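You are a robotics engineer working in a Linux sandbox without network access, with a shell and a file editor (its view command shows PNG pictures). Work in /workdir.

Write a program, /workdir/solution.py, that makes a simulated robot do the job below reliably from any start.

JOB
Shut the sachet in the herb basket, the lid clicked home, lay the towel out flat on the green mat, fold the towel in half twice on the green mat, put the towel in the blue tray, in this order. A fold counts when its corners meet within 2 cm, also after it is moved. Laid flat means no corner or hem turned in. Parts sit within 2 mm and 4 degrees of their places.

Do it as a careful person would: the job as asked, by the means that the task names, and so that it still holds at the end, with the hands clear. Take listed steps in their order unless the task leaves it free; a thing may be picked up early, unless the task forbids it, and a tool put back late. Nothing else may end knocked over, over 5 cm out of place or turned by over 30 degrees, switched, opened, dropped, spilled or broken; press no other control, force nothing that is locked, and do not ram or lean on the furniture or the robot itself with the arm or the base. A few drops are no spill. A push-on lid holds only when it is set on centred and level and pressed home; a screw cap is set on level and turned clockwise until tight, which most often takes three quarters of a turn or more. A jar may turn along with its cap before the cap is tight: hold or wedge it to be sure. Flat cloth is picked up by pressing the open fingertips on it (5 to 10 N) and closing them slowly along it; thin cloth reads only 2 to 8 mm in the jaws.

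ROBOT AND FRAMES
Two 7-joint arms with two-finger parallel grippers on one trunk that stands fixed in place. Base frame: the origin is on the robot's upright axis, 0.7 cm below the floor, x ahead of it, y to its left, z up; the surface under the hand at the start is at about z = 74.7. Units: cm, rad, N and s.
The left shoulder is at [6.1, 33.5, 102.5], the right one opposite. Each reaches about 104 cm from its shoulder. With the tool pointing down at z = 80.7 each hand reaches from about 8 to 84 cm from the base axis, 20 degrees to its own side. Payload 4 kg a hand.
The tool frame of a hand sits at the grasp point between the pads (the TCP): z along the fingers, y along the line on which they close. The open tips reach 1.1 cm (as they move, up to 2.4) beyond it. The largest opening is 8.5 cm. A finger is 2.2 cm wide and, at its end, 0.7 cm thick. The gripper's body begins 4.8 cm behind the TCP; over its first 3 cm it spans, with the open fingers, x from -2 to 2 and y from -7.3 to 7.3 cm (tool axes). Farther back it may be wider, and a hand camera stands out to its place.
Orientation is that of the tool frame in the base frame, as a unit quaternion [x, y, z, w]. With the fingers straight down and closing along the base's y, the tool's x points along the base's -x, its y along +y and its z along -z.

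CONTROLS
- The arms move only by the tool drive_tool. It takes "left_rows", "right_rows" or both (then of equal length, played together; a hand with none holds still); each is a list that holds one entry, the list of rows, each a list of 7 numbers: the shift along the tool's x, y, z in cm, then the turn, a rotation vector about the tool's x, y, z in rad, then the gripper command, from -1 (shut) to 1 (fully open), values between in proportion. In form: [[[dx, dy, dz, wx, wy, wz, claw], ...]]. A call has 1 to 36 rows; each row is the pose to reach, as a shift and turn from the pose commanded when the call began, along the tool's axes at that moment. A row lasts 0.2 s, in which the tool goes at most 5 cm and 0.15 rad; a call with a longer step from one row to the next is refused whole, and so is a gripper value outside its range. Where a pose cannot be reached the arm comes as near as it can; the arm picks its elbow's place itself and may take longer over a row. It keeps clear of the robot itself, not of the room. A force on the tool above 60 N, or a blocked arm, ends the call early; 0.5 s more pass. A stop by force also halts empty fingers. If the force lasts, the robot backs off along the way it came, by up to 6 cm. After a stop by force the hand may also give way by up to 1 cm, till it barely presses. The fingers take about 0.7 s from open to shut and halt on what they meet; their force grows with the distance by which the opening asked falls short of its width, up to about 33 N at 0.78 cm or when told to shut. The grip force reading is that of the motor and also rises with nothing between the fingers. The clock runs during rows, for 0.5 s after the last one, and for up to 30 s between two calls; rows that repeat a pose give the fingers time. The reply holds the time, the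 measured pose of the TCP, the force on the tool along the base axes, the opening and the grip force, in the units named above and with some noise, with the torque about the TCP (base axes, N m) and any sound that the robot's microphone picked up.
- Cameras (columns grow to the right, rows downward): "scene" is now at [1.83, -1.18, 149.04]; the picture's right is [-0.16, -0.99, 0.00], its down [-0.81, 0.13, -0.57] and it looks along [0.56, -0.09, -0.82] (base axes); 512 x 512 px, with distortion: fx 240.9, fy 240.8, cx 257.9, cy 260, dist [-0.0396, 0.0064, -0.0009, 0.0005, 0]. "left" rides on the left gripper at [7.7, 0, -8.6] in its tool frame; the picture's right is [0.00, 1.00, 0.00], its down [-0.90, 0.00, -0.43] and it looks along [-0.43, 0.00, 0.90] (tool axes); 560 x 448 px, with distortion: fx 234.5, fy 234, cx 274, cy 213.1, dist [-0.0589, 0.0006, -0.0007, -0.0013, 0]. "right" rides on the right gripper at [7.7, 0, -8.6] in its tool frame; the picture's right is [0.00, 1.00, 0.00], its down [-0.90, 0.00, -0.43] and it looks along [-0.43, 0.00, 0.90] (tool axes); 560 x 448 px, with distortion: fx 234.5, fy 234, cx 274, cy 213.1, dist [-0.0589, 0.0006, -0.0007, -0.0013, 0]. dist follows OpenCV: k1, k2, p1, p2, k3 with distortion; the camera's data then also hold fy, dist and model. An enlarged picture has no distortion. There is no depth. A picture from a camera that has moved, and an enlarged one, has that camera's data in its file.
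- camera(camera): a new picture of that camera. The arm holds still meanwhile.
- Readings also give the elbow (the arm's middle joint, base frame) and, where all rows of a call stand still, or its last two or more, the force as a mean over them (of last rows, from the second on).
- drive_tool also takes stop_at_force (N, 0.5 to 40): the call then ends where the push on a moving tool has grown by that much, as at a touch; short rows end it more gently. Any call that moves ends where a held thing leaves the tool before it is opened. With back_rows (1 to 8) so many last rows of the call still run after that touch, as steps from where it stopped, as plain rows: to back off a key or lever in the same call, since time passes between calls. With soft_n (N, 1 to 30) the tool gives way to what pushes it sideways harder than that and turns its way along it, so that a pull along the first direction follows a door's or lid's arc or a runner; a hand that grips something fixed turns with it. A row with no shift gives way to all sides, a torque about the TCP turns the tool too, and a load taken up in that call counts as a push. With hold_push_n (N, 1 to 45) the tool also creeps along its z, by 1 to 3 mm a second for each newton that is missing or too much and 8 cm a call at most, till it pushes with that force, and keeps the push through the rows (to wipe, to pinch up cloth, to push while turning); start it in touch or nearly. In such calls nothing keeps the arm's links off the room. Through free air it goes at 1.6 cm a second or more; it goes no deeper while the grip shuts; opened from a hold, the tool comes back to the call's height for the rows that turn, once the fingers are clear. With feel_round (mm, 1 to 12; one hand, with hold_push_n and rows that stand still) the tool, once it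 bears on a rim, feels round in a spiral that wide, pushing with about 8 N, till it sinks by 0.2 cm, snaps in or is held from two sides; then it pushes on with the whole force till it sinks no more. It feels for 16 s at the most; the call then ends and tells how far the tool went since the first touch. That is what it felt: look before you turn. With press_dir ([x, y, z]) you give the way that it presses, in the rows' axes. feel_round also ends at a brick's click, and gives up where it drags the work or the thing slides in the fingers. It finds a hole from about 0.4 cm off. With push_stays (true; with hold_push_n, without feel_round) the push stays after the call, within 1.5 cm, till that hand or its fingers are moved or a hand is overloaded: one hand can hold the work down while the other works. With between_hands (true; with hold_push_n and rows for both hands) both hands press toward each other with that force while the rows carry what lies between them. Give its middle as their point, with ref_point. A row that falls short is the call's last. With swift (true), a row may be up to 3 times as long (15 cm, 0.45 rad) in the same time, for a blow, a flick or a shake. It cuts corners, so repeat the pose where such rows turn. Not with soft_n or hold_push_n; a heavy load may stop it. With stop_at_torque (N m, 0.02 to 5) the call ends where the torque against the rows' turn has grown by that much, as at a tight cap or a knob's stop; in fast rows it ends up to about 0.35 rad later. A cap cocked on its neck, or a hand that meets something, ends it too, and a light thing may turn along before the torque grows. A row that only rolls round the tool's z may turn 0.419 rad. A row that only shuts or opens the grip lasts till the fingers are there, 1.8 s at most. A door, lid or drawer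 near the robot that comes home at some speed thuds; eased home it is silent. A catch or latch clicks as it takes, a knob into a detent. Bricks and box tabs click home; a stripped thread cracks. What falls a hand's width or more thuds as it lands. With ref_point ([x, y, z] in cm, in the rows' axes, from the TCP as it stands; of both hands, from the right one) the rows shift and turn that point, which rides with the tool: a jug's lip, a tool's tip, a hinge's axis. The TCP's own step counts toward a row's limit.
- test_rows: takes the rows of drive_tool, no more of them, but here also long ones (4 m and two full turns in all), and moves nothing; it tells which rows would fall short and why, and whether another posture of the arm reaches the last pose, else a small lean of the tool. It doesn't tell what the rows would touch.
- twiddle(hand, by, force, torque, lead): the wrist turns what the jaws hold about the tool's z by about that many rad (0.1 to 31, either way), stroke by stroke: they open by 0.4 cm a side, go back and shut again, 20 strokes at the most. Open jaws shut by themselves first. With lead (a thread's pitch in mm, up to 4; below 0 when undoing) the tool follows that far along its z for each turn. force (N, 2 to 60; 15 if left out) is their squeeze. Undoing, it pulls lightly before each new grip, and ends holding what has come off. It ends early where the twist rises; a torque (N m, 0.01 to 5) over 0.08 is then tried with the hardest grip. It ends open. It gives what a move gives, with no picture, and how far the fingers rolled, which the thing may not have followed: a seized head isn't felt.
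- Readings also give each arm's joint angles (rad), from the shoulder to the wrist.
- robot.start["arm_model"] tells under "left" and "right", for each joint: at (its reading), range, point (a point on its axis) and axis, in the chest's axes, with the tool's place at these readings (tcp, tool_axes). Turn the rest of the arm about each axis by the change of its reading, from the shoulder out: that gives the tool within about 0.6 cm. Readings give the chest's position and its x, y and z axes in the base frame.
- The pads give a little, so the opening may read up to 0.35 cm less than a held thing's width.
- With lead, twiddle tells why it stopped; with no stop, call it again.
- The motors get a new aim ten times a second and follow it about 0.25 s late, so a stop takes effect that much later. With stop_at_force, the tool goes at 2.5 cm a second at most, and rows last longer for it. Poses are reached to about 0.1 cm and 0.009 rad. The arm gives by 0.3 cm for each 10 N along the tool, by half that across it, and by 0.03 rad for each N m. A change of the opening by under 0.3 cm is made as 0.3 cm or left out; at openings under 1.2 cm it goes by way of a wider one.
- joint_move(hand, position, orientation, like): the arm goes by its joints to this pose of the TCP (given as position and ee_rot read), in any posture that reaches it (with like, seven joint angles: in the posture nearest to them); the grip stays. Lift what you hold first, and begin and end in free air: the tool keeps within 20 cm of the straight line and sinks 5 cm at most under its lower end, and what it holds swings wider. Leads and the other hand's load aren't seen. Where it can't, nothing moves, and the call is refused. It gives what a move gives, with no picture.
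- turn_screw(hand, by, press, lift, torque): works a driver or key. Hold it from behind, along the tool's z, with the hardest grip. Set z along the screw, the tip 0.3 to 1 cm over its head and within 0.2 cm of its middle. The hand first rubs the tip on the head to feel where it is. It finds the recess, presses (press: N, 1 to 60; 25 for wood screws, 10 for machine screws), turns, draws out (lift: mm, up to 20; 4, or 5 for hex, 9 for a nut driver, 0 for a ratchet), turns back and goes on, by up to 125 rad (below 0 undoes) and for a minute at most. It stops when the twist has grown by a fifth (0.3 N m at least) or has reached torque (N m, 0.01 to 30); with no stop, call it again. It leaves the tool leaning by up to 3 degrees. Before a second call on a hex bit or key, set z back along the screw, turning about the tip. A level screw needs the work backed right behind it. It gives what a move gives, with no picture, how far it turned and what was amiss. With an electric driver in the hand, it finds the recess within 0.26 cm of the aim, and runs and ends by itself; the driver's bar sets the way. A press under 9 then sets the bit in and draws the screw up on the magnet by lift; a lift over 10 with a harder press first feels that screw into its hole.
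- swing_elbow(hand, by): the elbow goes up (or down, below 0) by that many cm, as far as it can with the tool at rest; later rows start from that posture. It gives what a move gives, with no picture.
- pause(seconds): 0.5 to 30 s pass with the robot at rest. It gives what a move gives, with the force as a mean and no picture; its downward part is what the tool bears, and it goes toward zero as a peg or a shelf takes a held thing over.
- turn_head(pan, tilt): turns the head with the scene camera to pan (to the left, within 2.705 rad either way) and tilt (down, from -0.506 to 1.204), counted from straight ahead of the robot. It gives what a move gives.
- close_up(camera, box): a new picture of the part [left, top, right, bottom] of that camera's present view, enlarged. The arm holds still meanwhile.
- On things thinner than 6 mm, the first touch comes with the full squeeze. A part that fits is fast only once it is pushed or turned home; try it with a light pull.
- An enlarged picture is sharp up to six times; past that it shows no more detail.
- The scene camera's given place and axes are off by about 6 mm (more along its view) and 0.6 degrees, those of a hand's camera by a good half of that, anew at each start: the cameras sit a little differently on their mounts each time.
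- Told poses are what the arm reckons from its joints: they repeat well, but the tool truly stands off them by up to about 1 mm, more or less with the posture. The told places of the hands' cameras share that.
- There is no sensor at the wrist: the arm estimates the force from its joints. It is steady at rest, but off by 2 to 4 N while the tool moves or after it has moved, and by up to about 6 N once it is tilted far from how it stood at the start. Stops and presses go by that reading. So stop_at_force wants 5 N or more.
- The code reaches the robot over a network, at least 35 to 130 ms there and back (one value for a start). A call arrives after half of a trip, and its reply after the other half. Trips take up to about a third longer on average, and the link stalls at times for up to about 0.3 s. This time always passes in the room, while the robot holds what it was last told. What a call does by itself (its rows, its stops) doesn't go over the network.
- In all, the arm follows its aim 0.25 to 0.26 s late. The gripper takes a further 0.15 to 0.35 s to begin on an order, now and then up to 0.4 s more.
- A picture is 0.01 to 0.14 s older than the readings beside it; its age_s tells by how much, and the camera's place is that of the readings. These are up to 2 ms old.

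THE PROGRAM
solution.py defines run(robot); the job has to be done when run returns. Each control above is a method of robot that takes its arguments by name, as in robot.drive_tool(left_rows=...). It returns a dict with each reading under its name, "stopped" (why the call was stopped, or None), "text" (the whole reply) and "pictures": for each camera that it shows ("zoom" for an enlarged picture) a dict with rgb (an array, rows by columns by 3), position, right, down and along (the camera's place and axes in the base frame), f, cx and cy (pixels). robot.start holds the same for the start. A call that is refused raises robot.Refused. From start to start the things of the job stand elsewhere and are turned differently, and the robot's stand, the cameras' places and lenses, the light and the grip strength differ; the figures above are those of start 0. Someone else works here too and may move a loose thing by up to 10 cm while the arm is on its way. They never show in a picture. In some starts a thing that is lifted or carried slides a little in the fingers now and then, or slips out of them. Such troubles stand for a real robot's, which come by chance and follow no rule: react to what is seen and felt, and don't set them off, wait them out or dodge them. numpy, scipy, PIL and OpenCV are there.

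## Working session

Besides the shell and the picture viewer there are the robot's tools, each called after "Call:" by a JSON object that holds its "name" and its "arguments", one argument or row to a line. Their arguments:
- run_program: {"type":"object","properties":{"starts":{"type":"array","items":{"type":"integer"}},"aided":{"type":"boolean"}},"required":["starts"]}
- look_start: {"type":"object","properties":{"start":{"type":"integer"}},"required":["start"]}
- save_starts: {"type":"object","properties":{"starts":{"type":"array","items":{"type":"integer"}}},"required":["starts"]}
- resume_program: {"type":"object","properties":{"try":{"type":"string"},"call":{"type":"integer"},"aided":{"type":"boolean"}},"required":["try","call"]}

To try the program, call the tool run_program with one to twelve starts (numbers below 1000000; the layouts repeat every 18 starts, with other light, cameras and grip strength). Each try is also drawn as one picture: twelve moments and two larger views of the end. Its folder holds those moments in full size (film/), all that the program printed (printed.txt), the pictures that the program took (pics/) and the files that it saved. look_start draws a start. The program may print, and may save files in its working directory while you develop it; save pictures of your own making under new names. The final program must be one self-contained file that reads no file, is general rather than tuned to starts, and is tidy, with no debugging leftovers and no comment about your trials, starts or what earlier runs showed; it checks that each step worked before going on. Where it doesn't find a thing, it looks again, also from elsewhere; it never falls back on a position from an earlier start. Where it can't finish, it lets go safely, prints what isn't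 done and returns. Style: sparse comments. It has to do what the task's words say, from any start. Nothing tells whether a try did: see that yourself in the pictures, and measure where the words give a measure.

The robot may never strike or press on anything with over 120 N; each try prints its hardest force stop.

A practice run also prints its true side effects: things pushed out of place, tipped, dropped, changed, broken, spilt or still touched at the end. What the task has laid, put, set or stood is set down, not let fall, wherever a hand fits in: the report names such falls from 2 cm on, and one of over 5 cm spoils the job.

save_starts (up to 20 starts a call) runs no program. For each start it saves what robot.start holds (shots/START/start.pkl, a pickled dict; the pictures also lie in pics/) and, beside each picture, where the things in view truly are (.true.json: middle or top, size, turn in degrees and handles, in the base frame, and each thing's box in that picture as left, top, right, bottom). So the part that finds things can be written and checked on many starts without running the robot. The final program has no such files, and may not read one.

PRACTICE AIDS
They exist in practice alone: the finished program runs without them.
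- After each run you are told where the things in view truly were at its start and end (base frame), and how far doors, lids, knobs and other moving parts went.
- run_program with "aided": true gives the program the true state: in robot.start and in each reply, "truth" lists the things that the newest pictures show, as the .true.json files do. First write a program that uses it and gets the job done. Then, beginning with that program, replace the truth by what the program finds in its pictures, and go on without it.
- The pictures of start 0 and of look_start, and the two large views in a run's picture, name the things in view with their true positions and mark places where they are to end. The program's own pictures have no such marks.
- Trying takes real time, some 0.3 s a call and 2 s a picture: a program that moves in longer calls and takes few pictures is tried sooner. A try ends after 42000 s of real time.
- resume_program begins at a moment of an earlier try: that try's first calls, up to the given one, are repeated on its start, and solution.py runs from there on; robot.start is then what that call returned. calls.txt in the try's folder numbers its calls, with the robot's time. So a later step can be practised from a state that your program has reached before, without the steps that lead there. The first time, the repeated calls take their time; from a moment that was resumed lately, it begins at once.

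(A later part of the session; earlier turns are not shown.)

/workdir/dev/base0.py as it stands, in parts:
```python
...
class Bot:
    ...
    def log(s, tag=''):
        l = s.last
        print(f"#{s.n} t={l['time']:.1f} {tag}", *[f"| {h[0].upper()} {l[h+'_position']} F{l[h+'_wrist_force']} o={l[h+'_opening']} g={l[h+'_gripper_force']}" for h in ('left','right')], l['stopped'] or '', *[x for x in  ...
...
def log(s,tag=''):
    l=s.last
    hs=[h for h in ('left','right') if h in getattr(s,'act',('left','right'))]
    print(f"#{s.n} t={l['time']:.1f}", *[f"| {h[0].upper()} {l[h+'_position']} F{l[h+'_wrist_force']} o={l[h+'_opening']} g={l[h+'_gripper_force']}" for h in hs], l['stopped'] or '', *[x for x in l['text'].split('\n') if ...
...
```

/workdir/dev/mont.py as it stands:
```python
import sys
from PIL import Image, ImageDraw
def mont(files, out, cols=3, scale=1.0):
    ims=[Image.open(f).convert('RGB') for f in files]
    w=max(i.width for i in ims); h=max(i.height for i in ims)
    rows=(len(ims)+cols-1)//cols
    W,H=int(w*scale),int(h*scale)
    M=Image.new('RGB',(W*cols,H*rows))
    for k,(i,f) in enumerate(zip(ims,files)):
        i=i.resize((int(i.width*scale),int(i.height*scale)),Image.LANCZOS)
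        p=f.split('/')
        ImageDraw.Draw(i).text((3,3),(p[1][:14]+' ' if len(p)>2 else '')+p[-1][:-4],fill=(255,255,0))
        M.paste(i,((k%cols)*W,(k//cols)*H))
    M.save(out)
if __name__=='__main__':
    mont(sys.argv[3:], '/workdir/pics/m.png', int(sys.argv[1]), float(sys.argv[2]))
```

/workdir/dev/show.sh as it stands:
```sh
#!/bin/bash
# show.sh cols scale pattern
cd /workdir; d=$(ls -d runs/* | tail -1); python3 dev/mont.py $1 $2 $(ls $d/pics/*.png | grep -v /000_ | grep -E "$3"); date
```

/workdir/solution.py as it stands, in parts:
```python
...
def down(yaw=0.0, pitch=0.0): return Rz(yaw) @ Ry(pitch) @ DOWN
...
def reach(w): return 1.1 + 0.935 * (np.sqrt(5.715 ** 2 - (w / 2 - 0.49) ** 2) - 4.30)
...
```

View /workdir/pics/m.png

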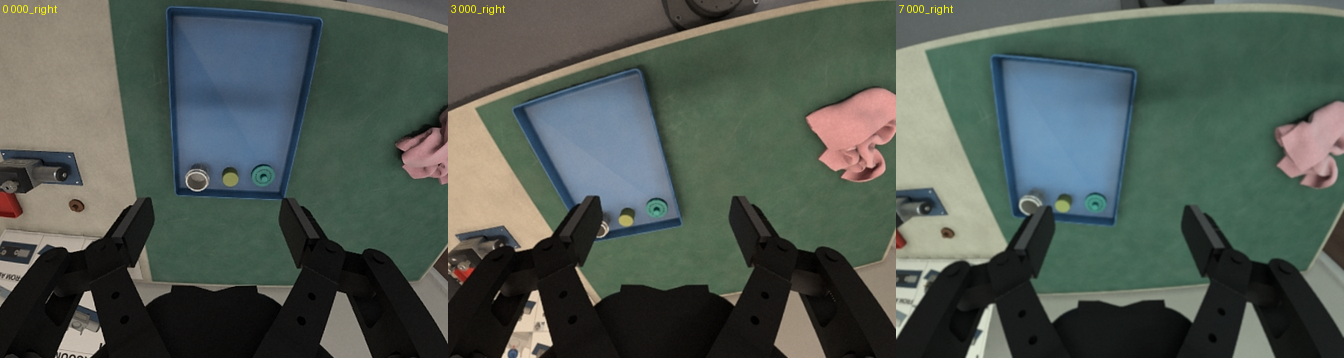

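```bash
cd /workdir && python3 - <<'EOF'
import json,pickle,glob,numpy as np
for t in json.load(open(glob.glob('shots/0/pics/*scene.true.json')[0]))['things']: print(t)
for k in range(18):
    T={}
    for f in glob.glob(f'shots/{k}/pics/*.true.json'):
        for t in json.load(open(f))['things']: T[t['name']]=t
    g=lambda n: (T[n].get('centre') or T[n].get('top')) if n in T else None
    print(k,'bask',g('herb basket'),'lid',g('basket lid'),'tray',g('blue tray'),'mat',g('green mat'),T['green mat'].get('turn'),'tow',g('towel'))
EOF
```

```text
{'name': 'herb sachet', 'centre': [60.9, -36.9, 76.7], 'size': [3.7, 3.7, 3.2], 'yaw': -93.0, 'tilt': 0, 'foot_top_z': [75.1, 78.3], 'box': [318, 227, 328, 239]}
{'name': 'basket lid', 'centre': [61.1, -29.1, 76.5], 'size': [5.5, 5.5, 2.7], 'yaw': -93.0, 'tilt': 0, 'foot_top_z': [75.1, 77.8], 'box': [296, 231, 311, 243]}
{'name': 'towel', 'centre': [52.4, 12.3, 77.1], 'corners': [[44.5, 10.5, 77.2], [55.9, 2.6, 77.8], [62.1, 19.3, 77.7], [40.7, 23.3, 75.0]], 'top_z': 81.3, 'own_corners': [[62.6, 17.8, 77.7], [58.8, 6.2, 75.0], [58.5, 8.2, 75.6], [40.7, 23.3, 75.0]], 'lies_open': 0.26, 'box': [166, 245, 228, 305]}
{'name': 'green mat', 'top': [67.2, -9.9, 74.7], 'size': [102.0, 78.0], 'yaw': -93.0}
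{'name': 'return tray', 'top': [48.0, -36.0, 75.1], 'size': [25.4, 35.4], 'yaw': -93.0}
{'name': 'blue tray', 'centre': [48.0, -36.0, 76.5], 'size': [26.0, 36.0, 3.5], 'yaw': -93.0, 'tilt': 0, 'foot_top_z': [74.7, 78.2], 'box': [287, 219, 387, 311]}
{'name': 'herb basket', 'centre': [60.8, -44.3, 77.3], 'size': [5.4, 5.4, 4.4], 'yaw': -93.0, 'tilt': 0, 'foot_top_z': [75.1, 79.5], 'box': [334, 222, 349, 238]}
0 bask [60.8, -44.3, 77.3] lid [61.1, -29.1, 76.5] tray [48.0, -36.0, 76.5] mat [67.2, -9.9, 74.7] None tow [52.4, 12.3, 77.1]
1 bask [32.3, -21.0, 76.7] lid [35.7, -35.8, 75.9] tray [46.7, -25.9, 75.9] mat [61.9, -2.5, 74.1] None tow [43.0, 25.1, 76.2]
2 bask [55.7, -46.6, 77.0] lid [55.6, -31.4, 76.1] tray [42.7, -38.7, 76.1] mat [61.2, -12.0, 74.4] None tow [41.4, 19.8, 76.5]
3 bask [75.7, -38.0, 75.9] lid [71.6, -23.4, 75.0] tray [61.0, -33.8, 75.0] mat [71.9, -3.2, 73.3] None tow [51.8, 21.3, 75.4]
4 bask [58.9, -40.8, 77.3] lid [62.0, -25.9, 76.4] tray [47.8, -30.3, 76.4] mat [71.5, -8.1, 74.7] None tow [59.0, 21.9, 77.0]
5 bask [72.4, -36.8, 77.1] lid [57.3, -35.3, 76.2] tray [63.2, -48.9, 76.2] mat [70.6, -17.7, 74.5] None tow [41.6, 4.1, 76.8]
6 bask [40.8, -40.6, 76.9] lid [53.3, -49.3, 76.1] tray [54.9, -34.6, 76.1] mat [67.0, -8.7, 74.3] None tow [44.7, 14.6, 76.5]
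7 bask [66.6, -45.6, 76.9] lid [68.0, -30.5, 76.1] tray [54.4, -36.5, 76.1] mat [67.0, -8.7, 74.3] None tow [52.1, 21.5, 76.6]
8 bask None lid [66.0, -34.7, 76.2] tray [54.8, -44.3, 76.2] mat [67.6, -14.5, 74.4] None tow [49.1, 15.5, 76.5]
9 bask [56.0, -45.2, 77.0] lid [56.5, -30.0, 76.2] tray [43.3, -36.7, 76.2] mat [62.9, -10.9, 74.4] None tow [41.2, 14.7, 76.7]
10 bask [69.8, -24.3, 77.1] lid [66.4, -9.5, 76.3] tray [55.3, -19.4, 76.3] mat [67.7, 10.6, 74.5] None tow [49.7, 31.7, 76.7]
11 bask [44.5, -46.9, 77.1] lid [59.3, -43.2, 76.2] tray [49.1, -32.3, 76.2] mat [61.7, -6.3, 74.5] None tow [46.3, 14.5, 76.8]
12 bask [56.5, -42.7, 76.5] lid [55.5, -27.6, 75.7] tray [43.0, -35.5, 75.7] mat [60.1, -7.9, 74.0] None tow [43.5, 17.4, 76.1]
13 bask None lid [66.8, -26.0, 76.3] tray [55.6, -35.6, 76.3] mat [68.5, -5.8, 74.5] None tow [50.2, 15.4, 76.6]
14 bask [61.0, -37.5, 76.1] lid [59.3, -22.4, 75.3] tray [47.2, -31.0, 75.3] mat [62.9, -2.5, 73.5] None tow [38.9, 26.6, 75.7]
15 bask [31.3, -44.4, 75.6] lid [39.7, -57.1, 74.8] tray [46.6, -44.0, 74.8] mat [62.4, -17.6, 73.0] None tow [50.2, 9.6, 75.1]
16 bask None lid [73.4, -34.9, 75.7] tray [59.6, -40.4, 75.7] mat [68.4, -7.0, 73.9] None tow [41.6, 22.2, 76.2]
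17 bask [57.6, -43.9, 76.6] lid [58.3, -28.7, 75.7] tray [45.0, -35.3, 75.7] mat [65.0, -9.7, 74.0] None tow [49.4, 24.0, 76.1]
```

```bash
cd /workdir && mkdir -p src && cat > src/p1_core.py <<'EOF'
"""Shuts the sachet in the herb basket, spreads the towel, folds it twice and lays it in the tray.

Lengths are in cm, angles in rad. A tool pose is the vector [x, y, z, yaw, lean x, lean y, opening]:
yaw is the heading of the camera's side, lean the way the fingers point, as an angle from straight down.
"""
import itertools

import cv2
import numpy as np
from scipy import ndimage
from scipy.optimize import least_squares
from scipy.spatial.transform import Rotation

PI = np.pi
UP = np.array([0.0, 0.0, 1.0])
SIDE = {"left": 1, "right": -1}
OTHER = {"left": "right", "right": "left"}
UPPER_ARM, FOREARM, HAND = 42.08, 31.43, 30.95
WIDE = 8.5


class Trouble(Exception):
    """A step went wrong and may be tried again."""


def norm(v):
    return float(np.linalg.norm(v))


def unit(v):
    return np.asarray(v, float) / max(norm(v), 1e-9)


def heading(v):
    return float(np.arctan2(v[1], v[0]))


def towards(angle):
    return np.array([np.cos(angle), np.sin(angle)])


def left_of(v):
    return np.array([-v[1], v[0]])


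def wrap(angle, period=2 * PI):
    return (angle + period / 2) % period - period / 2


def at(xy, z):
    return np.array([xy[0], xy[1], z], float)


def pose(p, yaw, lean=(0, 0), opening=WIDE):
    return np.array([*p, yaw, *lean, opening], float)


def moved(q, shift=(0, 0, 0), opening=None):
    return np.array([*(q[:3] + shift), *q[3:6], q[6] if opening is None else opening])


def lean_matrix(lean):
    return Rotation.from_rotvec([lean[1], -lean[0], 0]).as_matrix()


def tool_axes(q):
    c, s = towards(q[3])
    return lean_matrix(q[4:6]) @ np.array([[c, s, 0], [s, -c, 0], [0, 0, -1]])


def tip_length(opening):
    """How far the fingertips reach beyond the TCP."""
    return 1.1 + 0.935 * (np.sqrt(5.715 ** 2 - (opening / 2 - 0.49) ** 2) - 4.3)


def tips_at(p, yaw, lean=(0, 0), opening=0.0):
    """The pose that has the point between the fingertips at p."""
    q = pose(p, yaw, lean, opening)
    return moved(q, -tool_axes(q)[:, 2] * tip_length(opening))


def shoulder(hand):
    return np.array([6.1, 33.5 * SIDE[hand], 102.5])


def outward(hand, p):
    return unit(p[:2] - shoulder(hand)[:2])


def ease(hand, q):
    """Room left to the arm's nearest limit, roughly in rad; below 0 the pose is out of reach."""
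    z = tool_axes(q)[:, 2]
    wrist = q[:3] - HAND * z - shoulder(hand)
    d = norm(wrist)
    if not 24.5 < d < 73:
        return min(d - 24.5, 73 - d) / 10
    bend = np.arccos((d * d + FOREARM ** 2 - UPPER_ARM ** 2) / (2 * d * FOREARM))
    slope = np.arcsin(wrist[2] / d) - bend
    forearm = at(unit(wrist[:2]) * np.cos(slope), np.sin(slope))
    return min(2.04 - np.arccos(np.clip(forearm @ z, -1, 1)), (d - 24.5) / 10, (73 - d) / 10,
               1.25 + SIDE[hand] * heading(wrist), 2.5 - abs(q[3] - heading(wrist)))


def least_lean(hand, points, yaw, lean=(0, 0), room=0.08):
    """The lean nearest the given one with which the fingertips reach all the points."""
    out = outward(hand, np.mean(points, axis=0))
    options = [lean + out * a for a in sorted(np.arange(-0.4, 1.1, 0.04), key=abs)]
    rooms = []
    for option in options:
        rooms.append(min(ease(hand, tips_at(p, yaw, option)) for p in points))
        if rooms[-1] >= room:
            return option
    return options[int(np.argmax(rooms))]


def reaching(hand, p, yaw, lean=(0, 0), opening=0.0):
    return tips_at(p, yaw, least_lean(hand, [p], yaw, lean), opening)


class View:
    """A picture with its camera."""

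    def __init__(self, picture, shift=0.0):
        self.rgb = np.asarray(picture["rgb"], np.uint8)
        self.origin = np.asarray(picture["position"], float) + shift
        self.axes = np.array([picture["right"], picture["down"], picture["along"]], float)
        self.focal = np.array([picture["f"], picture.get("fy") or picture["f"]])
        self.centre = np.array([picture["cx"], picture["cy"]])
        self.dist = np.zeros(5) if picture.get("dist") is None else np.asarray(picture["dist"], float)

    def distort(self, xy):
        k1, k2, p1, p2, k3 = self.dist
        x, y = xy[..., 0], xy[..., 1]
        r2 = np.minimum(x * x + y * y, 4.0)
        g = 1 + r2 * (k1 + r2 * (k2 + r2 * k3))
        return np.stack([x * g + 2 * p1 * x * y + p2 * (r2 + 2 * x * x),
                         y * g + p1 * (r2 + 2 * y * y) + 2 * p2 * x * y], -1)

    def project(self, points):
        c = (np.asarray(points, float) - self.origin) @ self.axes.T
        return self.distort(c[..., :2] / np.maximum(c[..., 2:], 0.1)) * self.focal + self.centre

    def rays(self, pixels):
        seen = (np.asarray(pixels, float) - self.centre) / self.focal
        xy = seen
        for _ in range(8):
            xy = xy + seen - self.distort(xy)
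        return xy @ self.axes[:2] + self.axes[2]

    def on_plane(self, pixels, z):
        rays = self.rays(pixels)
        return self.origin[:2] + rays[..., :2] * (z - self.origin[2]) / np.minimum(rays[..., 2:], -0.02)

    def sample(self, points):
        """Colours at a grid of points; black outside the picture."""
        return cv2.remap(self.rgb, self.project(points).astype(np.float32), None, cv2.INTER_LINEAR)


class Body:
    """The robot's arms and cameras."""

    def __init__(self, robot):
        self.robot = robot
        self.state = robot.start
        self.asked = {hand: WIDE for hand in SIDE}
        self.mount_error = {camera: np.zeros(3) for camera in ("left", "right", "scene")}

    def call(self, control, **arguments):
        try:
            reply = getattr(self.robot, control)(**arguments)
        except self.robot.Refused as refusal:
            raise Trouble(f"{control} was refused: {refusal}")
        if "left_position" in reply:
            self.state = reply
        return reply

    def position(self, hand):
        return np.array(self.state[hand + "_position"], float)

    def axes(self, hand):
        return Rotation.from_quat(self.state[hand + "_ee_rot"]).as_matrix()

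    def opening(self, hand):
        return self.state[hand + "_opening"]

    def push(self, hand):
        return (self.state.get(hand + "_mean force") or self.state[hand + "_wrist_force"])[2]

    def tips(self, hand):
        return self.position(hand) + self.axes(hand)[:, 2] * tip_length(self.opening(hand))

    def pose(self, hand):
        p, axes = self.position(hand), self.axes(hand)
        lean = unit(axes[:2, 2]) * np.arccos(np.clip(-axes[2, 2], -1, 1))
        ahead = heading(outward(hand, p - HAND * axes[:, 2]))
        yaw = ahead + wrap(heading(lean_matrix(lean).T @ axes[:, 0]) - ahead)
        return pose(p, yaw, lean, self.asked[hand])

    def drive(self, paths, **options):
        """Plays one pose a row for each hand; tells whether the robot stopped early."""
        for first in range(0, len(next(iter(paths.values()))), 36):
            rows = {}
            for hand, path in paths.items():
                p, back = self.position(hand), self.axes(hand).T
                part = path[first:first + 36]
                rows[hand + "_rows"] = [[
                    np.r_[back @ (q[:3] - p), Rotation.from_matrix(back @ tool_axes(q)).as_rotvec(),
                          np.clip(2 * q[6] / WIDE - 1, -1, 1)].tolist() for q in part]]
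                self.asked[hand] = part[-1][6]
            if self.call("drive_tool", **rows, **options)["stopped"]:
                return True
            for hand, path in paths.items():
                if not options and norm(self.position(hand) - path[first:first + 36][-1][:3]) > 1.5:
                    return True
        return False

    def move(self, ways, step=4.5, **options):
        """Takes the hands through their waypoints together, at most step cm a row."""
        now = {hand: self.pose(hand) for hand in ways}
        paths = {hand: [] for hand in ways}
        for aims in zip(*ways.values()):
            gaps = {hand: aim - now[hand] for hand, aim in zip(ways, aims)}
            n = 1 + int(max(max(norm(g[:3]) / step, (abs(g[3]) + norm(g[4:6])) / 0.14) for g in gaps.values()))
            for hand, gap in gaps.items():
                paths[hand] += [now[hand] + gap * (k + 1) / n for k in range(n)]
                now[hand] = now[hand] + gap
        stopped = self.drive(paths, **options)
        if stopped and not options:
            raise Trouble(f"a move ended early: {self.state['stopped'] or 'out of reach'}")
        return stopped

    def go(self, hand, *way, **options):
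        return self.move({hand: way}, **options)

    def look(self, camera):
        picture = self.call("camera", camera=camera)["pictures"][camera]
        return self.view(camera, picture)

    def view(self, camera, picture):
        error = self.mount_error[camera]
        return View(picture, error if camera == "scene" else self.axes(camera) @ error)

    def zoom(self, camera, view, points):
        """A close-up of the part of the view that holds the points."""
        pixels, size = view.project(points), np.array(view.rgb.shape[1::-1])
        half = size / 2 * min(1.0, np.max(np.ptp(pixels, axis=0) / size))
        middle = np.clip((pixels.min(axis=0) + pixels.max(axis=0)) / 2, half, size - half)
        box = [int(v) for v in (*(middle - half), *(middle + half))]
        return self.view(camera, self.call("close_up", camera=camera, box=box)["pictures"]["zoom"])
EOF
cat > dev/hooks.py <<'EOF'

# ---- dev hooks
import time as _time
_T0=_time.time()
np.set_printoptions(precision=2,suppress=True,linewidth=200)
_call=Body.call
Body.n=0; Body.truth={}; VERBOSE=True
def call(s,control,**k):
    s.n+=1
    out=_call(s,control,**k)
    if out.get('truth'): s.truth={**s.truth,**{t['name']:t for t in out['truth']}}
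    if control not in('camera','close_up'):
        l=s.state
        hs=[h for h in SIDE if h+'_rows' in k or k.get('hand')==h]
        extra=[x for x in l['text'].split('\n') if x and not x.startswith(('left_','right_','time','chest','head','left joints','right joints','truth'))]
        if VERBOSE or extra:
            print(f"#{s.n} t={l['time']:.1f}", *[f"| {h[0].upper()} {l[h+'_position']} F{l.get(h+'_mean force') or l[h+'_wrist_force']} o={l[h+'_opening']} g={l[h+'_gripper_force']}" for h in hs], *extra)
    return out
Body.call=call
EOF
cat > dev/b1.py <<'EOF'
def run(robot):
    b=Body(robot)
    for h in SIDE:
        q=pose([36,42*SIDE[h],102],0)
        b.call('joint_move',hand=h,position=q[:3].tolist(),orientation=Rotation.from_matrix(tool_axes(q)).as_quat().tolist(),like=[0,0.3,0,1.5,0,1.3,0])
    b.look('scene'); T=b.truth; h='right'
    B,S,L=[np.array(T[n]['centre']) for n in ('herb basket','herb sachet','basket lid')]
    z=T['return tray']['top'][2]
    yaw=heading(outward(h,S)); lean=least_lean(h,[at(p,z+k) for p in (B,S,L) for k in (1,9)],yaw); print(lean)
    Q=lambda p,k,w: tips_at(at(p,z+k),yaw,lean,w)
    def see(p):
        v=b.look(h); b.zoom(h,v,[at(p,z+2)+d for d in itertools.product((-3.2,3.2),(-3.2,3.2),(-2,2.5))])
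    b.go(h,Q(B,9,WIDE)); see(B)
    b.go(h,Q(S,9,WIDE)); see(S)
    b.go(h,Q(S,5,5.5),Q(S,2.2,5.5),Q(S,2.2,4.2),step=1.5)
    b.go(h,moved(b.pose(h),opening=3.4))
    b.go(h,Q(S,7.3,3.4),Q(B,7.3,3.4)); see(B)
    b.go(h,Q(B,4.6,3.4),stop_at_force=6)
    b.go(h,moved(b.pose(h),opening=5),Q(B,9,WIDE)); see(B)
    b.go(h,Q(L,9,WIDE)); see(L)
    b.go(h,Q(L,5,3.5),Q(L,1.6,3.5),step=1.5)
    b.go(h,moved(b.pose(h),opening=0))
    b.go(h,Q(L,6.7,0),Q(B,6.7,0)); see(B)
    b.go(h,Q(B,4.5,0),stop_at_force=6,step=0.2); see(B)
    print(b.truth['basket lid'])
    b.drive({h:[b.pose(h)]*8},hold_push_n=30,feel_round=3,press_dir=(b.axes(h).T@-UP).tolist())
    b.go(h,moved(b.pose(h),opening=4),Q(B,9,WIDE)); see(B)
    print(b.truth['basket lid'],b.truth['herb basket'],_time.time()-_T0)
EOF
cat src/p1_core.py dev/hooks.py dev/b1.py > solution.py
```

```text
(no output)
```

Call:
{"name": "run_program", "arguments": {
  "starts": [0,3],
  "aided": true
}}

```text
start 0: the program crashed; ended at 24 s after 11 calls; force stops 0; side effects: herb sachet is still touched; picture: runs/026_start0/film.png
truly, at the start (base frame, cm): herb sachet middle [60.9, -36.9, 76.7], turned -93.0 degrees; basket lid middle [61.1, -29.1, 76.5], turned -93.0 degrees; towel middle [52.4, 12.3, 77.1], its own corners [[62.6, 17.8, 77.7], [58.8, 6.2, 75.0], [58.5, 8.2, 75.6], [40.7, 23.3, 75.0]], 26% lying open; green mat top [67.2, -9.9, 74.7], turned -93.0 degrees; return tray top [48.0, -36.0, 75.1], turned -93.0 degrees; blue tray middle [48.0, -36.0, 76.5], turned -93.0 degrees; herb basket middle [60.8, -44.3, 77.3], turned -93.0 degrees
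truly, at the end (base frame, cm): herb sachet middle [61.0, -36.8, 76.7], turned -93.0 degrees; basket lid middle [61.1, -29.1, 76.5], turned -93.0 degrees; towel middle [52.4, 12.3, 77.1], its own corners [[62.6, 17.8, 77.7], [58.8, 6.2, 75.0], [58.5, 8.2, 75.6], [40.7, 23.3, 75.0]], 26% lying open; green mat top [67.2, -9.9, 74.7], turned -93.0 degrees; return tray top [48.0, -36.0, 75.1], turned -93.0 degrees; herb basket middle [60.8, -44.3, 77.3], turned -93.0 degrees; blue tray middle [48.0, -36.0, 76.5], turned -93.0 degrees; torn diaphragm middle [71.1, -78.1, 75.7], turned -93.0 degrees
#1 t=6.8 | L [35.98, 41.99, 102.04] F[-1.1, -0.7, 0.2] o=8.51 g=0.0
#2 t=15.8 | R [35.97, -41.97, 102.02] F[-1.0, -1.6, 0.3] o=8.51 g=0.0
[-0.  0.]
#4 t=18.0 | R [60.93, -44.26, 85.25] F[-1.6, -0.8, -0.5] o=8.51 g=0.1
#7 t=19.1 | R [60.81, -36.94, 85.19] F[-1.7, -1.7, 0.1] o=8.51 g=0.1
#10 t=21.4 | R [60.91, -36.77, 79.53] F[-1.2, -1.4, 0.8] o=4.26 g=0.1
#11 t=23.5 | R [60.89, -36.87, 79.54] F[-1.0, -1.03, 1.41] o=3.65 g=1.3 stopped in row 1 (right hand): the held thing left the tool; the commanded pose is now the measured one
Traceback (most recent call last):
  File "solution.py", line 284, in run
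    b.go(h,moved(b.pose(h),opening=3.4))
    ~~~~^^^^^^^^^^^^^^^^^^^^^^^^^^^^^^^^
  File "solution.py", line 233, in go
    return self.move({hand: way}, **options)
           ~~~~~~~~~^^^^^^^^^^^^^^^^^^^^^^^^
  File "solution.py", line 229, in move
    raise Trouble(f"a move ended early: {self.state['stopped'] or 'out of reach'}")
<run_path>.Trouble: a move ended early: stopped in row 1 (right hand): the held thing left the tool; the commanded pose is now the measured one

start 3: the program crashed; ended at 23 s after 12 calls; force stops 0; side effects: none; picture: runs/026_start3/film.png
truly, at the start (base frame, cm): herb sachet middle [73.7, -30.9, 75.3], turned -76.0 degrees; basket lid middle [71.6, -23.4, 75.0], turned -76.0 degrees; towel middle [51.8, 21.3, 75.4], its own corners [[63.2, 22.2, 73.6], [58.4, 14.3, 73.6], [55.8, 15.3, 75.2], [49.5, 33.4, 73.5]], 27% lying open; green mat top [71.9, -3.2, 73.3], turned -76.0 degrees; return tray top [61.0, -33.8, 73.7], turned -76.0 degrees; blue tray middle [61.0, -33.8, 75.0], turned -76.0 degrees; herb basket middle [75.7, -38.0, 75.9], turned -76.0 degrees
truly, at the end (base frame, cm): herb sachet middle [73.6, -30.9, 75.3], turned -80.0 degrees; basket lid middle [71.6, -23.4, 75.0], turned -76.0 degrees; towel middle [51.8, 21.3, 75.4], its own corners [[63.2, 22.2, 73.6], [58.4, 14.3, 73.6], [55.8, 15.3, 75.2], [49.5, 33.4, 73.5]], 27% lying open; green mat top [71.9, -3.2, 73.3], turned -76.0 degrees; return tray top [61.0, -33.8, 73.7], turned -76.0 degrees; herb basket middle [75.7, -38.0, 75.9], turned -76.0 degrees; blue tray middle [61.0, -33.8, 75.0], turned -76.0 degrees; torn diaphragm middle [95.3, -67.5, 74.3], turned -76.0 degrees; knurled nut middle [86.0, -75.6, 82.4], turned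 -76.0 degrees
#1 t=7.5 | L [36.01, 42.0, 101.99] F[1.5, 0.5, 1.8] o=8.53 g=0.0
#2 t=14.4 | R [36.0, -42.01, 101.95] F[-0.6, -0.9, -0.7] o=8.53 g=0.1
[-0. -0.]
#4 t=17.2 | R [75.87, -38.02, 84.08] F[-0.9, -1.9, 0.3] o=8.53 g=0.0
#7 t=18.5 | R [73.6, -30.97, 83.92] F[0.2, 0.2, -0.9] o=8.53 g=0.1
#10 t=20.9 | R [73.72, -30.87, 78.02] F[-0.5, -1.8, -0.3] o=4.23 g=0.0
#11 t=22.1 | R [73.73, -30.85, 78.07] F[-0.55, -1.77, -0.15] o=3.16 g=27.8
#12 t=23.2 | R [74.49, -33.69, 83.3] F[-0.7, -2.4, -0.8] o=3.19 g=0.1 stopped in row 3 (right hand): the held thing left the tool; the commanded pose is now the measured one
Traceback (most recent call last):
  File "solution.py", line 285, in run
    b.go(h,Q(S,7.3,3.4),Q(B,7.3,3.4)); see(B)
    ~~~~^^^^^^^^^^^^^^^^^^^^^^^^^^^^^
  File "solution.py", line 233, in go
    return self.move({hand: way}, **options)
           ~~~~~~~~~^^^^^^^^^^^^^^^^^^^^^^^^
  File "solution.py", line 229, in move
    raise Trouble(f"a move ended early: {self.state['stopped'] or 'out of reach'}")
<run_path>.Trouble: a move ended early: stopped in row 3 (right hand): the held thing left the tool; the commanded pose is now the measured one
```

```bash
cd /workdir; python3 dev/mont.py 4 0.7 runs/026*/pics/*zoom.png
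```

```text
(no output)
```

View /workdir/pics/m.png

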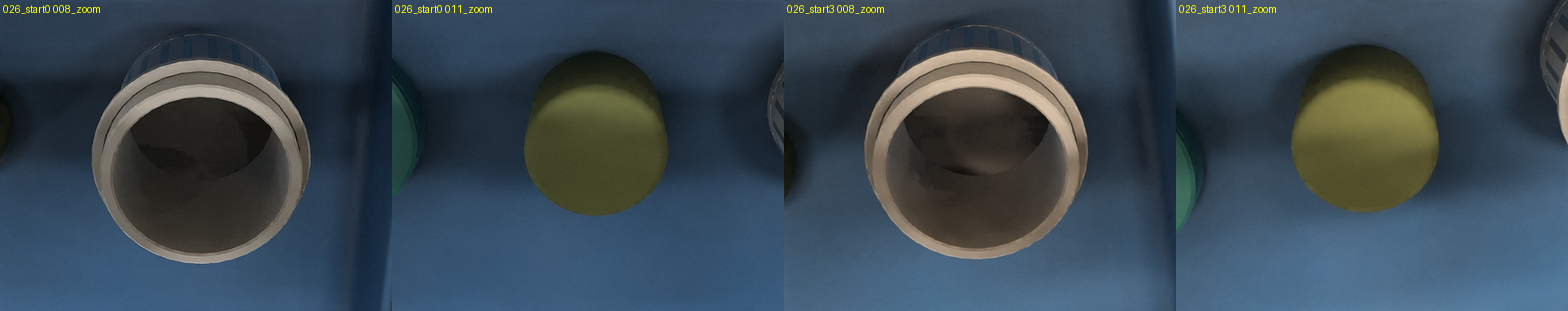

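```bash
cd /workdir && cat > dev/b2.py <<'EOF'
def run(robot):
    b=Body(robot)
    h='right'
    b.look('right'); T=b.truth
    B,S,L=[np.array(T[n]['centre']) for n in ('herb basket','herb sachet','basket lid')]
    z=75.1
    yaw=heading(outward(h,S)); lean=np.zeros(2)
    Q=lambda p,k,w: tips_at(at(p,z+k),yaw,lean,w)
    def see(p):
        v=b.look(h); b.zoom(h,v,[at(p,z+2)+d for d in itertools.product((-3.2,3.2),(-3.2,3.2),(-2,2.5))])
    for p in (B,S,L):
        b.go(h,tips_at(at(p[:2]-[7,0],z+8),PI/2,(0.95,0),6),tips_at(at(p[:2]-[10,-1],z+1.5),PI/2,(0.95,0),6)); see(p)
    b.go(h,moved(b.pose(h),[0,0,10]),Q(S,8,5.5),Q(S,2.2,5.5))
    for w in (4.2,3.8,3.4,3.0,2.6,0):
        b.drive({h:[moved(b.pose(h),opening=w)]})
    see(S)
    b.go(h,Q(S,7.3,0),Q(B,7.3,0)); see(B)
    b.go(h,Q(B,4.6,0),stop_at_force=6)
    b.go(h,moved(b.pose(h),opening=5),Q(B,9,WIDE)); see(B)
    print(b.truth['herb sachet'])
    b.go(h,Q(L,9,WIDE)); see(L)
    b.go(h,Q(L,5,3.5),Q(L,1.6,3.5),step=1.5)
    b.go(h,moved(b.pose(h),opening=0))
    b.go(h,Q(L,6.7,0),Q(B,6.7,0)); see(B)
    b.go(h,Q(B,4.5,0),stop_at_force=6,step=0.2); see(B)
    print(b.truth['basket lid'])
    b.drive({h:[b.pose(h)]*8},hold_push_n=30,feel_round=3,press_dir=(b.axes(h).T@-UP).tolist())
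    b.go(h,moved(b.pose(h),opening=4),Q(B,9,WIDE)); see(B)
    print(b.truth['basket lid'],b.truth['herb basket'],_time.time()-_T0)
EOF
cat src/p1_core.py dev/hooks.py dev/b2.py > solution.py
```

```text
(no output)
```

Call:
{"name": "resume_program", "arguments": {
  "try": "026_start0",
  "call": 7,
  "aided": true
}}

```text
start 0: the program crashed; ended at 25 s after 2 calls; force stops 0; side effects: none; picture: runs/027_start0/film.png
truly, at the start (base frame, cm): herb sachet middle [60.9, -36.9, 76.7], turned -93.0 degrees; basket lid middle [61.1, -29.1, 76.5], turned -93.0 degrees; towel middle [52.4, 12.3, 77.1], its own corners [[62.6, 17.8, 77.7], [58.8, 6.2, 75.0], [58.5, 8.2, 75.6], [40.7, 23.3, 75.0]], 26% lying open; green mat top [67.2, -9.9, 74.7], turned -93.0 degrees; return tray top [48.0, -36.0, 75.1], turned -93.0 degrees; blue tray middle [48.0, -36.0, 76.5], turned -93.0 degrees; herb basket middle [60.8, -44.3, 77.3], turned -93.0 degrees
truly, at the end (base frame, cm): herb sachet middle [60.9, -36.9, 76.7], turned -93.0 degrees; basket lid middle [61.1, -29.1, 76.5], turned -93.0 degrees; towel middle [52.4, 12.3, 77.1], its own corners [[62.6, 17.8, 77.7], [58.8, 6.2, 75.0], [58.5, 8.2, 75.6], [40.7, 23.3, 75.0]], 26% lying open; green mat top [67.2, -9.9, 74.7], turned -93.0 degrees; return tray top [48.0, -36.0, 75.1], turned -93.0 degrees; herb basket middle [60.8, -44.3, 77.3], turned -93.0 degrees; blue tray middle [48.0, -36.0, 76.5], turned -93.0 degrees; torn diaphragm middle [71.1, -78.1, 75.7], turned -93.0 degrees; knurled nut middle [59.9, -83.2, 83.8], turned -93.0 degrees; pump head middle [59.7, -87.4, 81.5], turned -93.0 degrees
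#2 t=24.7 | R [52.12, -44.22, 83.78] F[0.3, -0.3, 0.0] o=6.04 g=0.2 right hand out of reach, approached as far as the arm can: row 20 (row 20: joint 4 at its end (1 is at the shoulder); short by 3.2 cm and 0.0 rad)
Traceback (most recent call last):
  File "solution.py", line 280, in run
    b.go(h,tips_at(at(p[:2]-[7,0],z+8),PI/2,(0.95,0),6),tips_at(at(p[:2]-[10,-1],z+1.5),PI/2,(0.95,0),6)); see(p)
    ~~~~^^^^^^^^^^^^^^^^^^^^^^^^^^^^^^^^^^^^^^^^^^^^^^^^^^^^^^^^^^^^^^^^^^^^^^^^^^^^^^^^^^^^^^^^^^^^^^^^^
  File "solution.py", line 233, in go
    return self.move({hand: way}, **options)
           ~~~~~~~~~^^^^^^^^^^^^^^^^^^^^^^^^
  File "solution.py", line 229, in move
    raise Trouble(f"a move ended early: {self.state['stopped'] or 'out of reach'}")
<run_path>.Trouble: a move ended early: out of reach
```

```bash
cd /workdir; python3 dev/mont.py 4 0.7 runs/027*/pics/*zoom.png
```

```text
Traceback (most recent call last):
  File "/workdir/dev/mont.py", line 16, in <module>
    mont(sys.argv[3:], '/workdir/pics/m.png', int(sys.argv[1]), float(sys.argv[2]))
    ~~~~^^^^^^^^^^^^^^^^^^^^^^^^^^^^^^^^^^^^^^^^^^^^^^^^^^^^^^^^^^^^^^^^^^^^^^^^^^^
  File "/workdir/dev/mont.py", line 4, in mont
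    ims=[Image.open(f).convert('RGB') for f in files]
         ~~~~~~~~~~^^^
    fp = builtins.open(filename, "rb")
FileNotFoundError: [Errno 2] No such file or directory: 'runs/027*/pics/*zoom.png'
```

View /workdir/pics/m.png

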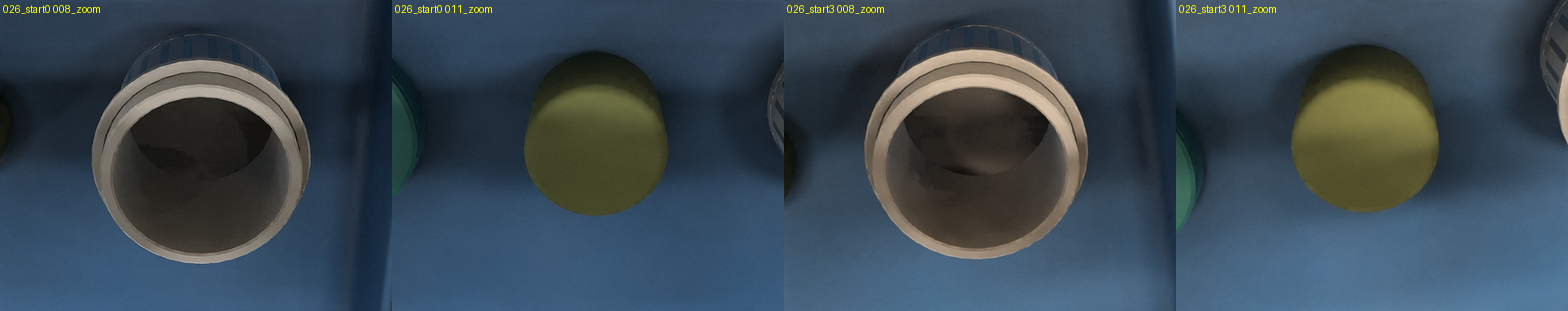

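```bash
cd /workdir && python3 - <<'EOF'
s=open('dev/b2.py').read()
s=s.replace("""    for p in (B,S,L):
        b.go(h,tips_at(at(p[:2]-[7,0],z+8),PI/2,(0.95,0),6),tips_at(at(p[:2]-[10,-1],z+1.5),PI/2,(0.95,0),6)); see(p)
""","""    b.go(h,tips_at(at(S[:2]+[11,0],z+8),0,(0,0),WIDE),tips_at(at(S[:2]+[11,0],z+0.5),0,(0,0),WIDE))
    for p in (B,S,L): see(p)
""")
open('dev/b2.py','w').write(s)
EOF
cat src/p1_core.py dev/hooks.py dev/b2.py > solution.py
```

```text
(no output)
```

Call:
{"name": "resume_program", "arguments": {
  "try": "026_start0",
  "call": 7,
  "aided": true
}}

```text
start 0: the program ran to its end; ended at 56 s after 39 calls; force stops 0; side effects: none; picture: runs/028_start0/film.png
truly, at the start (base frame, cm): herb sachet middle [60.9, -36.9, 76.7], turned -93.0 degrees; basket lid middle [61.1, -29.1, 76.5], turned -93.0 degrees; towel middle [52.4, 12.3, 77.1], its own corners [[62.6, 17.8, 77.7], [58.8, 6.2, 75.0], [58.5, 8.2, 75.6], [40.7, 23.3, 75.0]], 26% lying open; green mat top [67.2, -9.9, 74.7], turned -93.0 degrees; return tray top [48.0, -36.0, 75.1], turned -93.0 degrees; blue tray middle [48.0, -36.0, 76.5], turned -93.0 degrees; herb basket middle [60.8, -44.3, 77.3], turned -93.0 degrees
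truly, at the end (base frame, cm): basket lid middle [60.5, -44.1, 80.1], turned -84.0 degrees; towel middle [52.4, 12.3, 77.1], its own corners [[62.6, 17.8, 77.7], [58.8, 6.2, 75.0], [58.5, 8.2, 75.6], [40.7, 23.3, 75.0]], 26% lying open; green mat top [67.2, -9.9, 74.7], turned -93.0 degrees; return tray top [48.0, -36.0, 75.1], turned -93.0 degrees; herb basket middle [60.5, -44.1, 77.3], turned -89.0 degrees; blue tray middle [48.0, -36.0, 76.5], turned -93.0 degrees; torn diaphragm middle [71.1, -78.1, 75.7], turned -93.0 degrees; pump head middle [59.7, -87.4, 81.5], turned -93.0 degrees
#2 t=20.7 | R [71.94, -36.8, 76.75] F[-1.6, 0.0, 0.7] o=8.51 g=0.2
#9 t=23.3 | R [60.87, -36.92, 79.27] F[0.0, 0.0, 1.0] o=5.51 g=0.1
#10 t=24.4 | R [60.85, -36.89, 79.27] F[0.0, 0.0, 0.73] o=4.26 g=0.1
#11 t=25.4 | R [60.85, -36.89, 79.27] F[0.02, 0.01, 0.72] o=3.84 g=0.0
#12 t=27.4 | R [60.85, -36.89, 79.31] F[-0.05, 0.03, 0.96] o=3.8 g=0.0 stopped in row 1 (right hand): the held thing left the tool; the commanded pose is now the measured one
#13 t=28.3 | R [60.85, -36.9, 79.35] F[-0.11, 0.05, 1.17] o=3.27 g=9.2
#14 t=29.5 | R [60.85, -36.9, 79.36] F[-0.05, 0.07, 1.09] o=3.15 g=17.7
#15 t=30.6 | R [60.85, -36.9, 79.37] F[-0.03, 0.1, 0.95] o=3.08 g=30.0
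#18 t=32.8 | R [60.86, -44.23, 84.71] F[-2.0, -1.1, 0.5] o=3.08 g=29.7
#21 t=35.3 | R [60.76, -44.37, 82.13] F[-1.9, -1.7, 1.8] o=3.08 g=29.4
#22 t=36.9 | R [60.76, -44.36, 85.24] F[-1.4, -1.7, 1.6] o=8.51 g=0.0
{'name': 'herb sachet', 'centre': [60.9, -44.3, 77.1], 'size': [3.7, 3.7, 3.2], 'yaw': -92.0, 'tilt': 0, 'foot_top_z': [75.5, 78.7]}
#25 t=38.3 | R [61.05, -29.09, 85.12] F[0.4, -1.3, -0.2] o=8.51 g=0.0
#28 t=40.0 | R [61.14, -29.02, 78.92] F[-2.4, -0.7, -0.5] o=3.57 g=0.0
#29 t=41.5 | R [61.16, -29.04, 78.99] F[-1.96, -0.65, -0.88] o=1.6 g=32.7
#30 t=43.3 | R [60.83, -44.17, 84.2] F[-2.6, -0.3, 0.1] o=1.6 g=32.8
#33 t=46.2 | R [60.77, -44.4, 82.7] F[-0.5, 0.0, 2.8] o=1.6 g=33.0 stopped in row 11 (right hand): the force on the tool changed by as much as was asked; the commanded pose now lies on the row's line, as far along as the tool got
{'name': 'basket lid', 'centre': [60.7, -44.3, 80.2], 'size': [5.5, 5.5, 2.7], 'yaw': -89.0, 'tilt': 0, 'foot_top_z': [78.8, 81.6]}
#36 t=54.6 | R [60.41, -44.21, 82.3] F[-1.22, -0.36, 9.49] o=1.56 g=32.7 the right tool went since the first touch: [-0.38, 0.22, -0.36] heard: snap stopped in row 8 (right hand): it sank and bears again, or is held from two sides; the commanded pose is now the measured one
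#37 t=56.1 | R [60.86, -44.25, 85.1] F[-1.2, -0.6, 0.0] o=8.51 g=0.0
{'name': 'basket lid', 'centre': [60.5, -44.1, 80.1], 'size': [5.5, 5.5, 2.7], 'yaw': -84.0, 'tilt': 0, 'foot_top_z': [78.7, 81.4]} {'name': 'herb basket', 'centre': [60.5, -44.1, 77.3], 'size': [5.4, 5.4, 4.4], 'yaw': -89.0, 'tilt': 0, 'foot_top_z': [75.1, 79.5]} 53.24580192565918
```

```bash
cd /workdir && dev/show.sh 4 0.7 zoom
```

```text
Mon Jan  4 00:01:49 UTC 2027
```

View /workdir/pics/m.png

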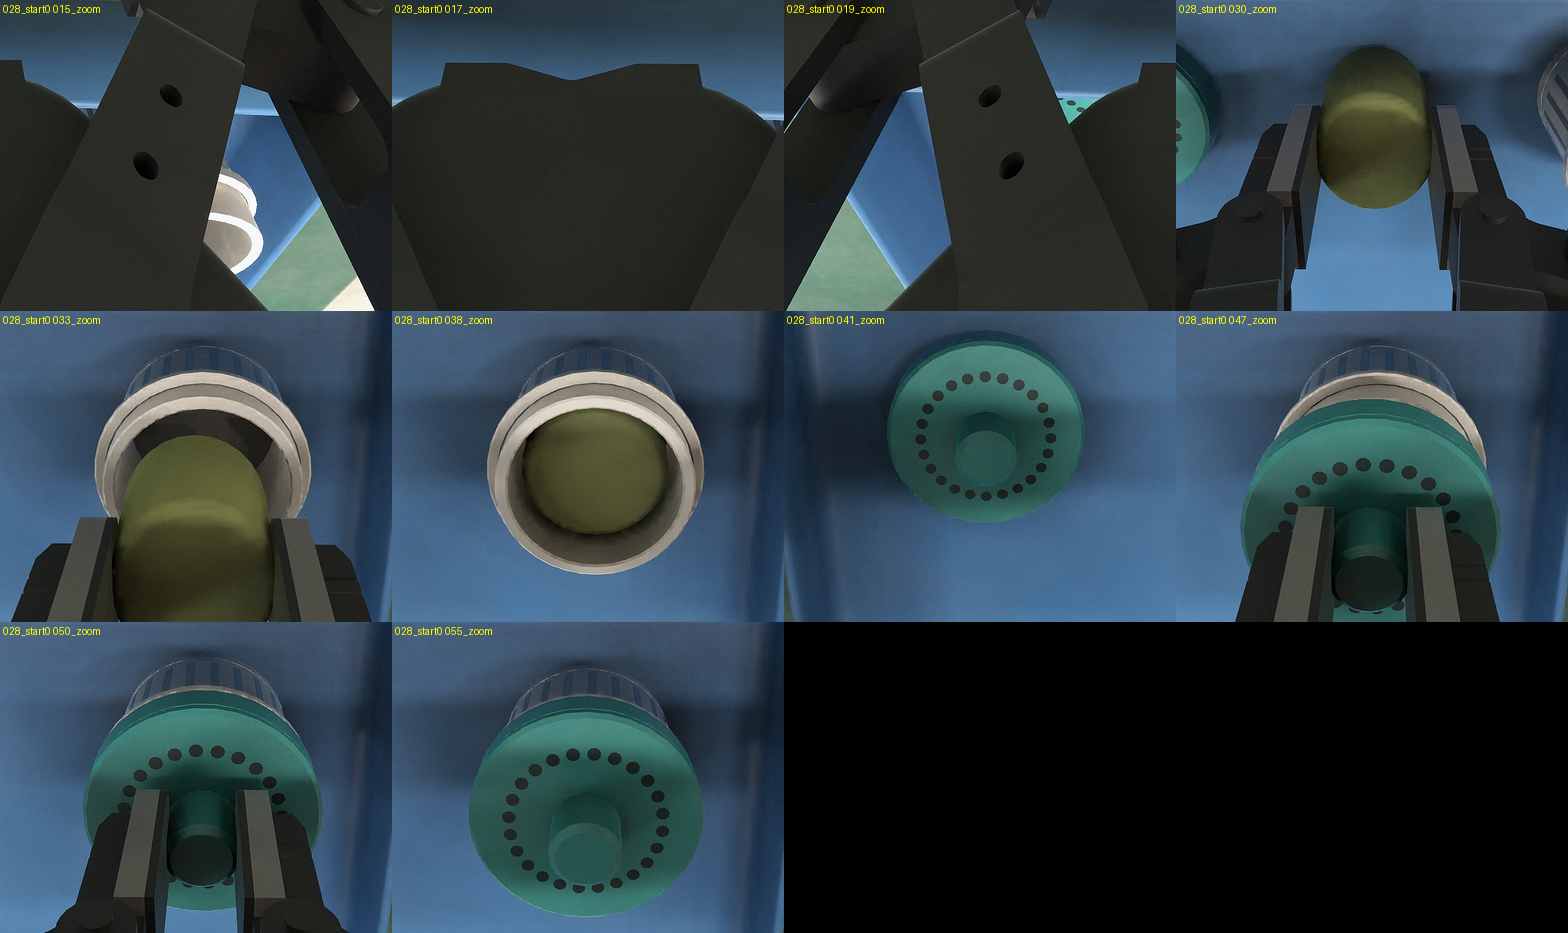

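```bash
cd /workdir && cat > dev/util.py <<'EOF'
import json,pickle,glob,sys,os,numpy as np,cv2
from PIL import Image
np.set_printoptions(precision=2,suppress=True,linewidth=200)
def lib():
    g={}
    exec('\n'.join(open(f).read() for f in sorted(glob.glob('/workdir/src/p*.py'))),g)
    return g
def truth(k):
    T={}
    for f in glob.glob(f'/workdir/shots/{k}/pics/*.true.json'):
        for t in json.load(open(f))['things']: T[t['name']]=t
    return T
def start(k): return pickle.load(open(f'/workdir/shots/{k}/start.pkl','rb'))
def loadpic(f):
    j=json.load(open(f[:-4]+'.json')); j['rgb']=np.array(Image.open(f).convert('RGB')); return j
def grid(ims,cols,out='/workdir/pics/m.png',scale=1):
    h=max(i.shape[0] for i in ims); w=max(i.shape[1] for i in ims); rows=-(-len(ims)//cols)
    M=np.zeros((h*rows,w*cols,3),np.uint8)
    for k,i in enumerate(ims): M[k//cols*h:k//cols*h+i.shape[0],k%cols*w:k%cols*w+i.shape[1]]=i
    if scale!=1: M=cv2.resize(M,None,fx=scale,fy=scale,interpolation=cv2.INTER_AREA)
    Image.fromarray(M).save(out)
EOF
cat runs/028_start0/pics/041_zoom.json; cat > /tmp/a.py <<'EOF'
import sys; sys.path.insert(0,'dev')
from util import *
globals().update(lib())
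S={}
for k in range(20):
    T=truth(k); s=start(k)
    for cam,p in s['pictures'].items():
        v=View(p)
        seen={t['name'] for t in json.load(open(f'shots/{k}/pics/000_{cam}.true.json'))['things']}
        pts={}
        ring=lambda c,r,dz:np.array([[c[0]+r*np.cos(a),c[1]+r*np.sin(a),c[2]+dz] for a in np.linspace(0,6.28,40)])
        for n,r,dz in (('herb sachet',0.7,1.4),('basket lid',2.0,-0.2),('herb basket',2.3,2.1),('blue tray',6,-1.3),('towel',4,0.5)):
            if n in seen: pts[n]=ring(T[n]['centre'],r,dz)
        pts['mat']=ring([*T['towel']['centre'][:2],T['green mat']['top'][2]],17,0)
        for n,P in pts.items():
            c=np.median(v.sample(P[None])[0].astype(float),0)+4
            if c.max()>45: S.setdefault(n,[]).append([np.log(c[0]/c[1]),np.log(c[2]/c[1]),c[1]])
for n,a in S.items(): print(n,len(a),'\n',np.percentile(a,[0,5,25,50,75,95,100],axis=0).T)
EOF
python3 /tmp/a.py
```

```text
{"position": [68.84, -29.37, 93.73], "right": [-0.0583, -0.9983, 0.0047], "down": [-0.8995, 0.0546, 0.4336], "along": [-0.4331, 0.021, -0.901], "f": 1003.1, "cx": 288.2, "cy": 225.2, "age_s": 0.046}herb sachet 54 
 [[ -0.28  -0.13  -0.02  -0.     0.01   0.05   0.1 ]
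 [ -0.57  -0.56  -0.52  -0.49  -0.44  -0.28   0.1 ]
 [ 73.5  119.3  145.   162.5  175.75 186.35 220.5 ]]
basket lid 56 
 [[ -0.67  -0.63  -0.55  -0.51  -0.45  -0.37  -0.24]
 [ -0.15  -0.13  -0.09  -0.06  -0.01   0.13   0.2 ]
 [ 92.5   97.88 112.   131.   140.62 155.38 182.5 ]]
herb basket 42 
 [[ -0.43  -0.2   -0.03   0.02   0.05   0.09   0.12]
 [ -0.11  -0.1   -0.07  -0.02   0.03   0.15   0.23]
 [ 43.    69.45  94.62 114.   127.12 166.97 180.5 ]]
blue tray 55 
 [[ -0.39  -0.38  -0.3   -0.26  -0.21  -0.14  -0.12]
 [  0.13   0.14   0.18   0.21   0.24   0.3    0.32]
 [ 92.5   94.55 113.5  130.5  144.75 153.55 178.  ]]
towel 54 
 [[  0.19   0.24   0.3    0.33   0.36   0.38   0.45]
 [ -0.08  -0.06  -0.02  -0.01   0.02   0.07   0.09]
 [ 68.5  103.   120.25 133.5  145.5  163.   203.5 ]]
mat 58 
 [[ -0.38  -0.35  -0.29  -0.27  -0.24  -0.2   -0.16]
 [ -0.25  -0.24  -0.22  -0.2   -0.16  -0.11  -0.09]
 [ 75.5   80.    87.5   94.25 102.   111.72 140.  ]]
```

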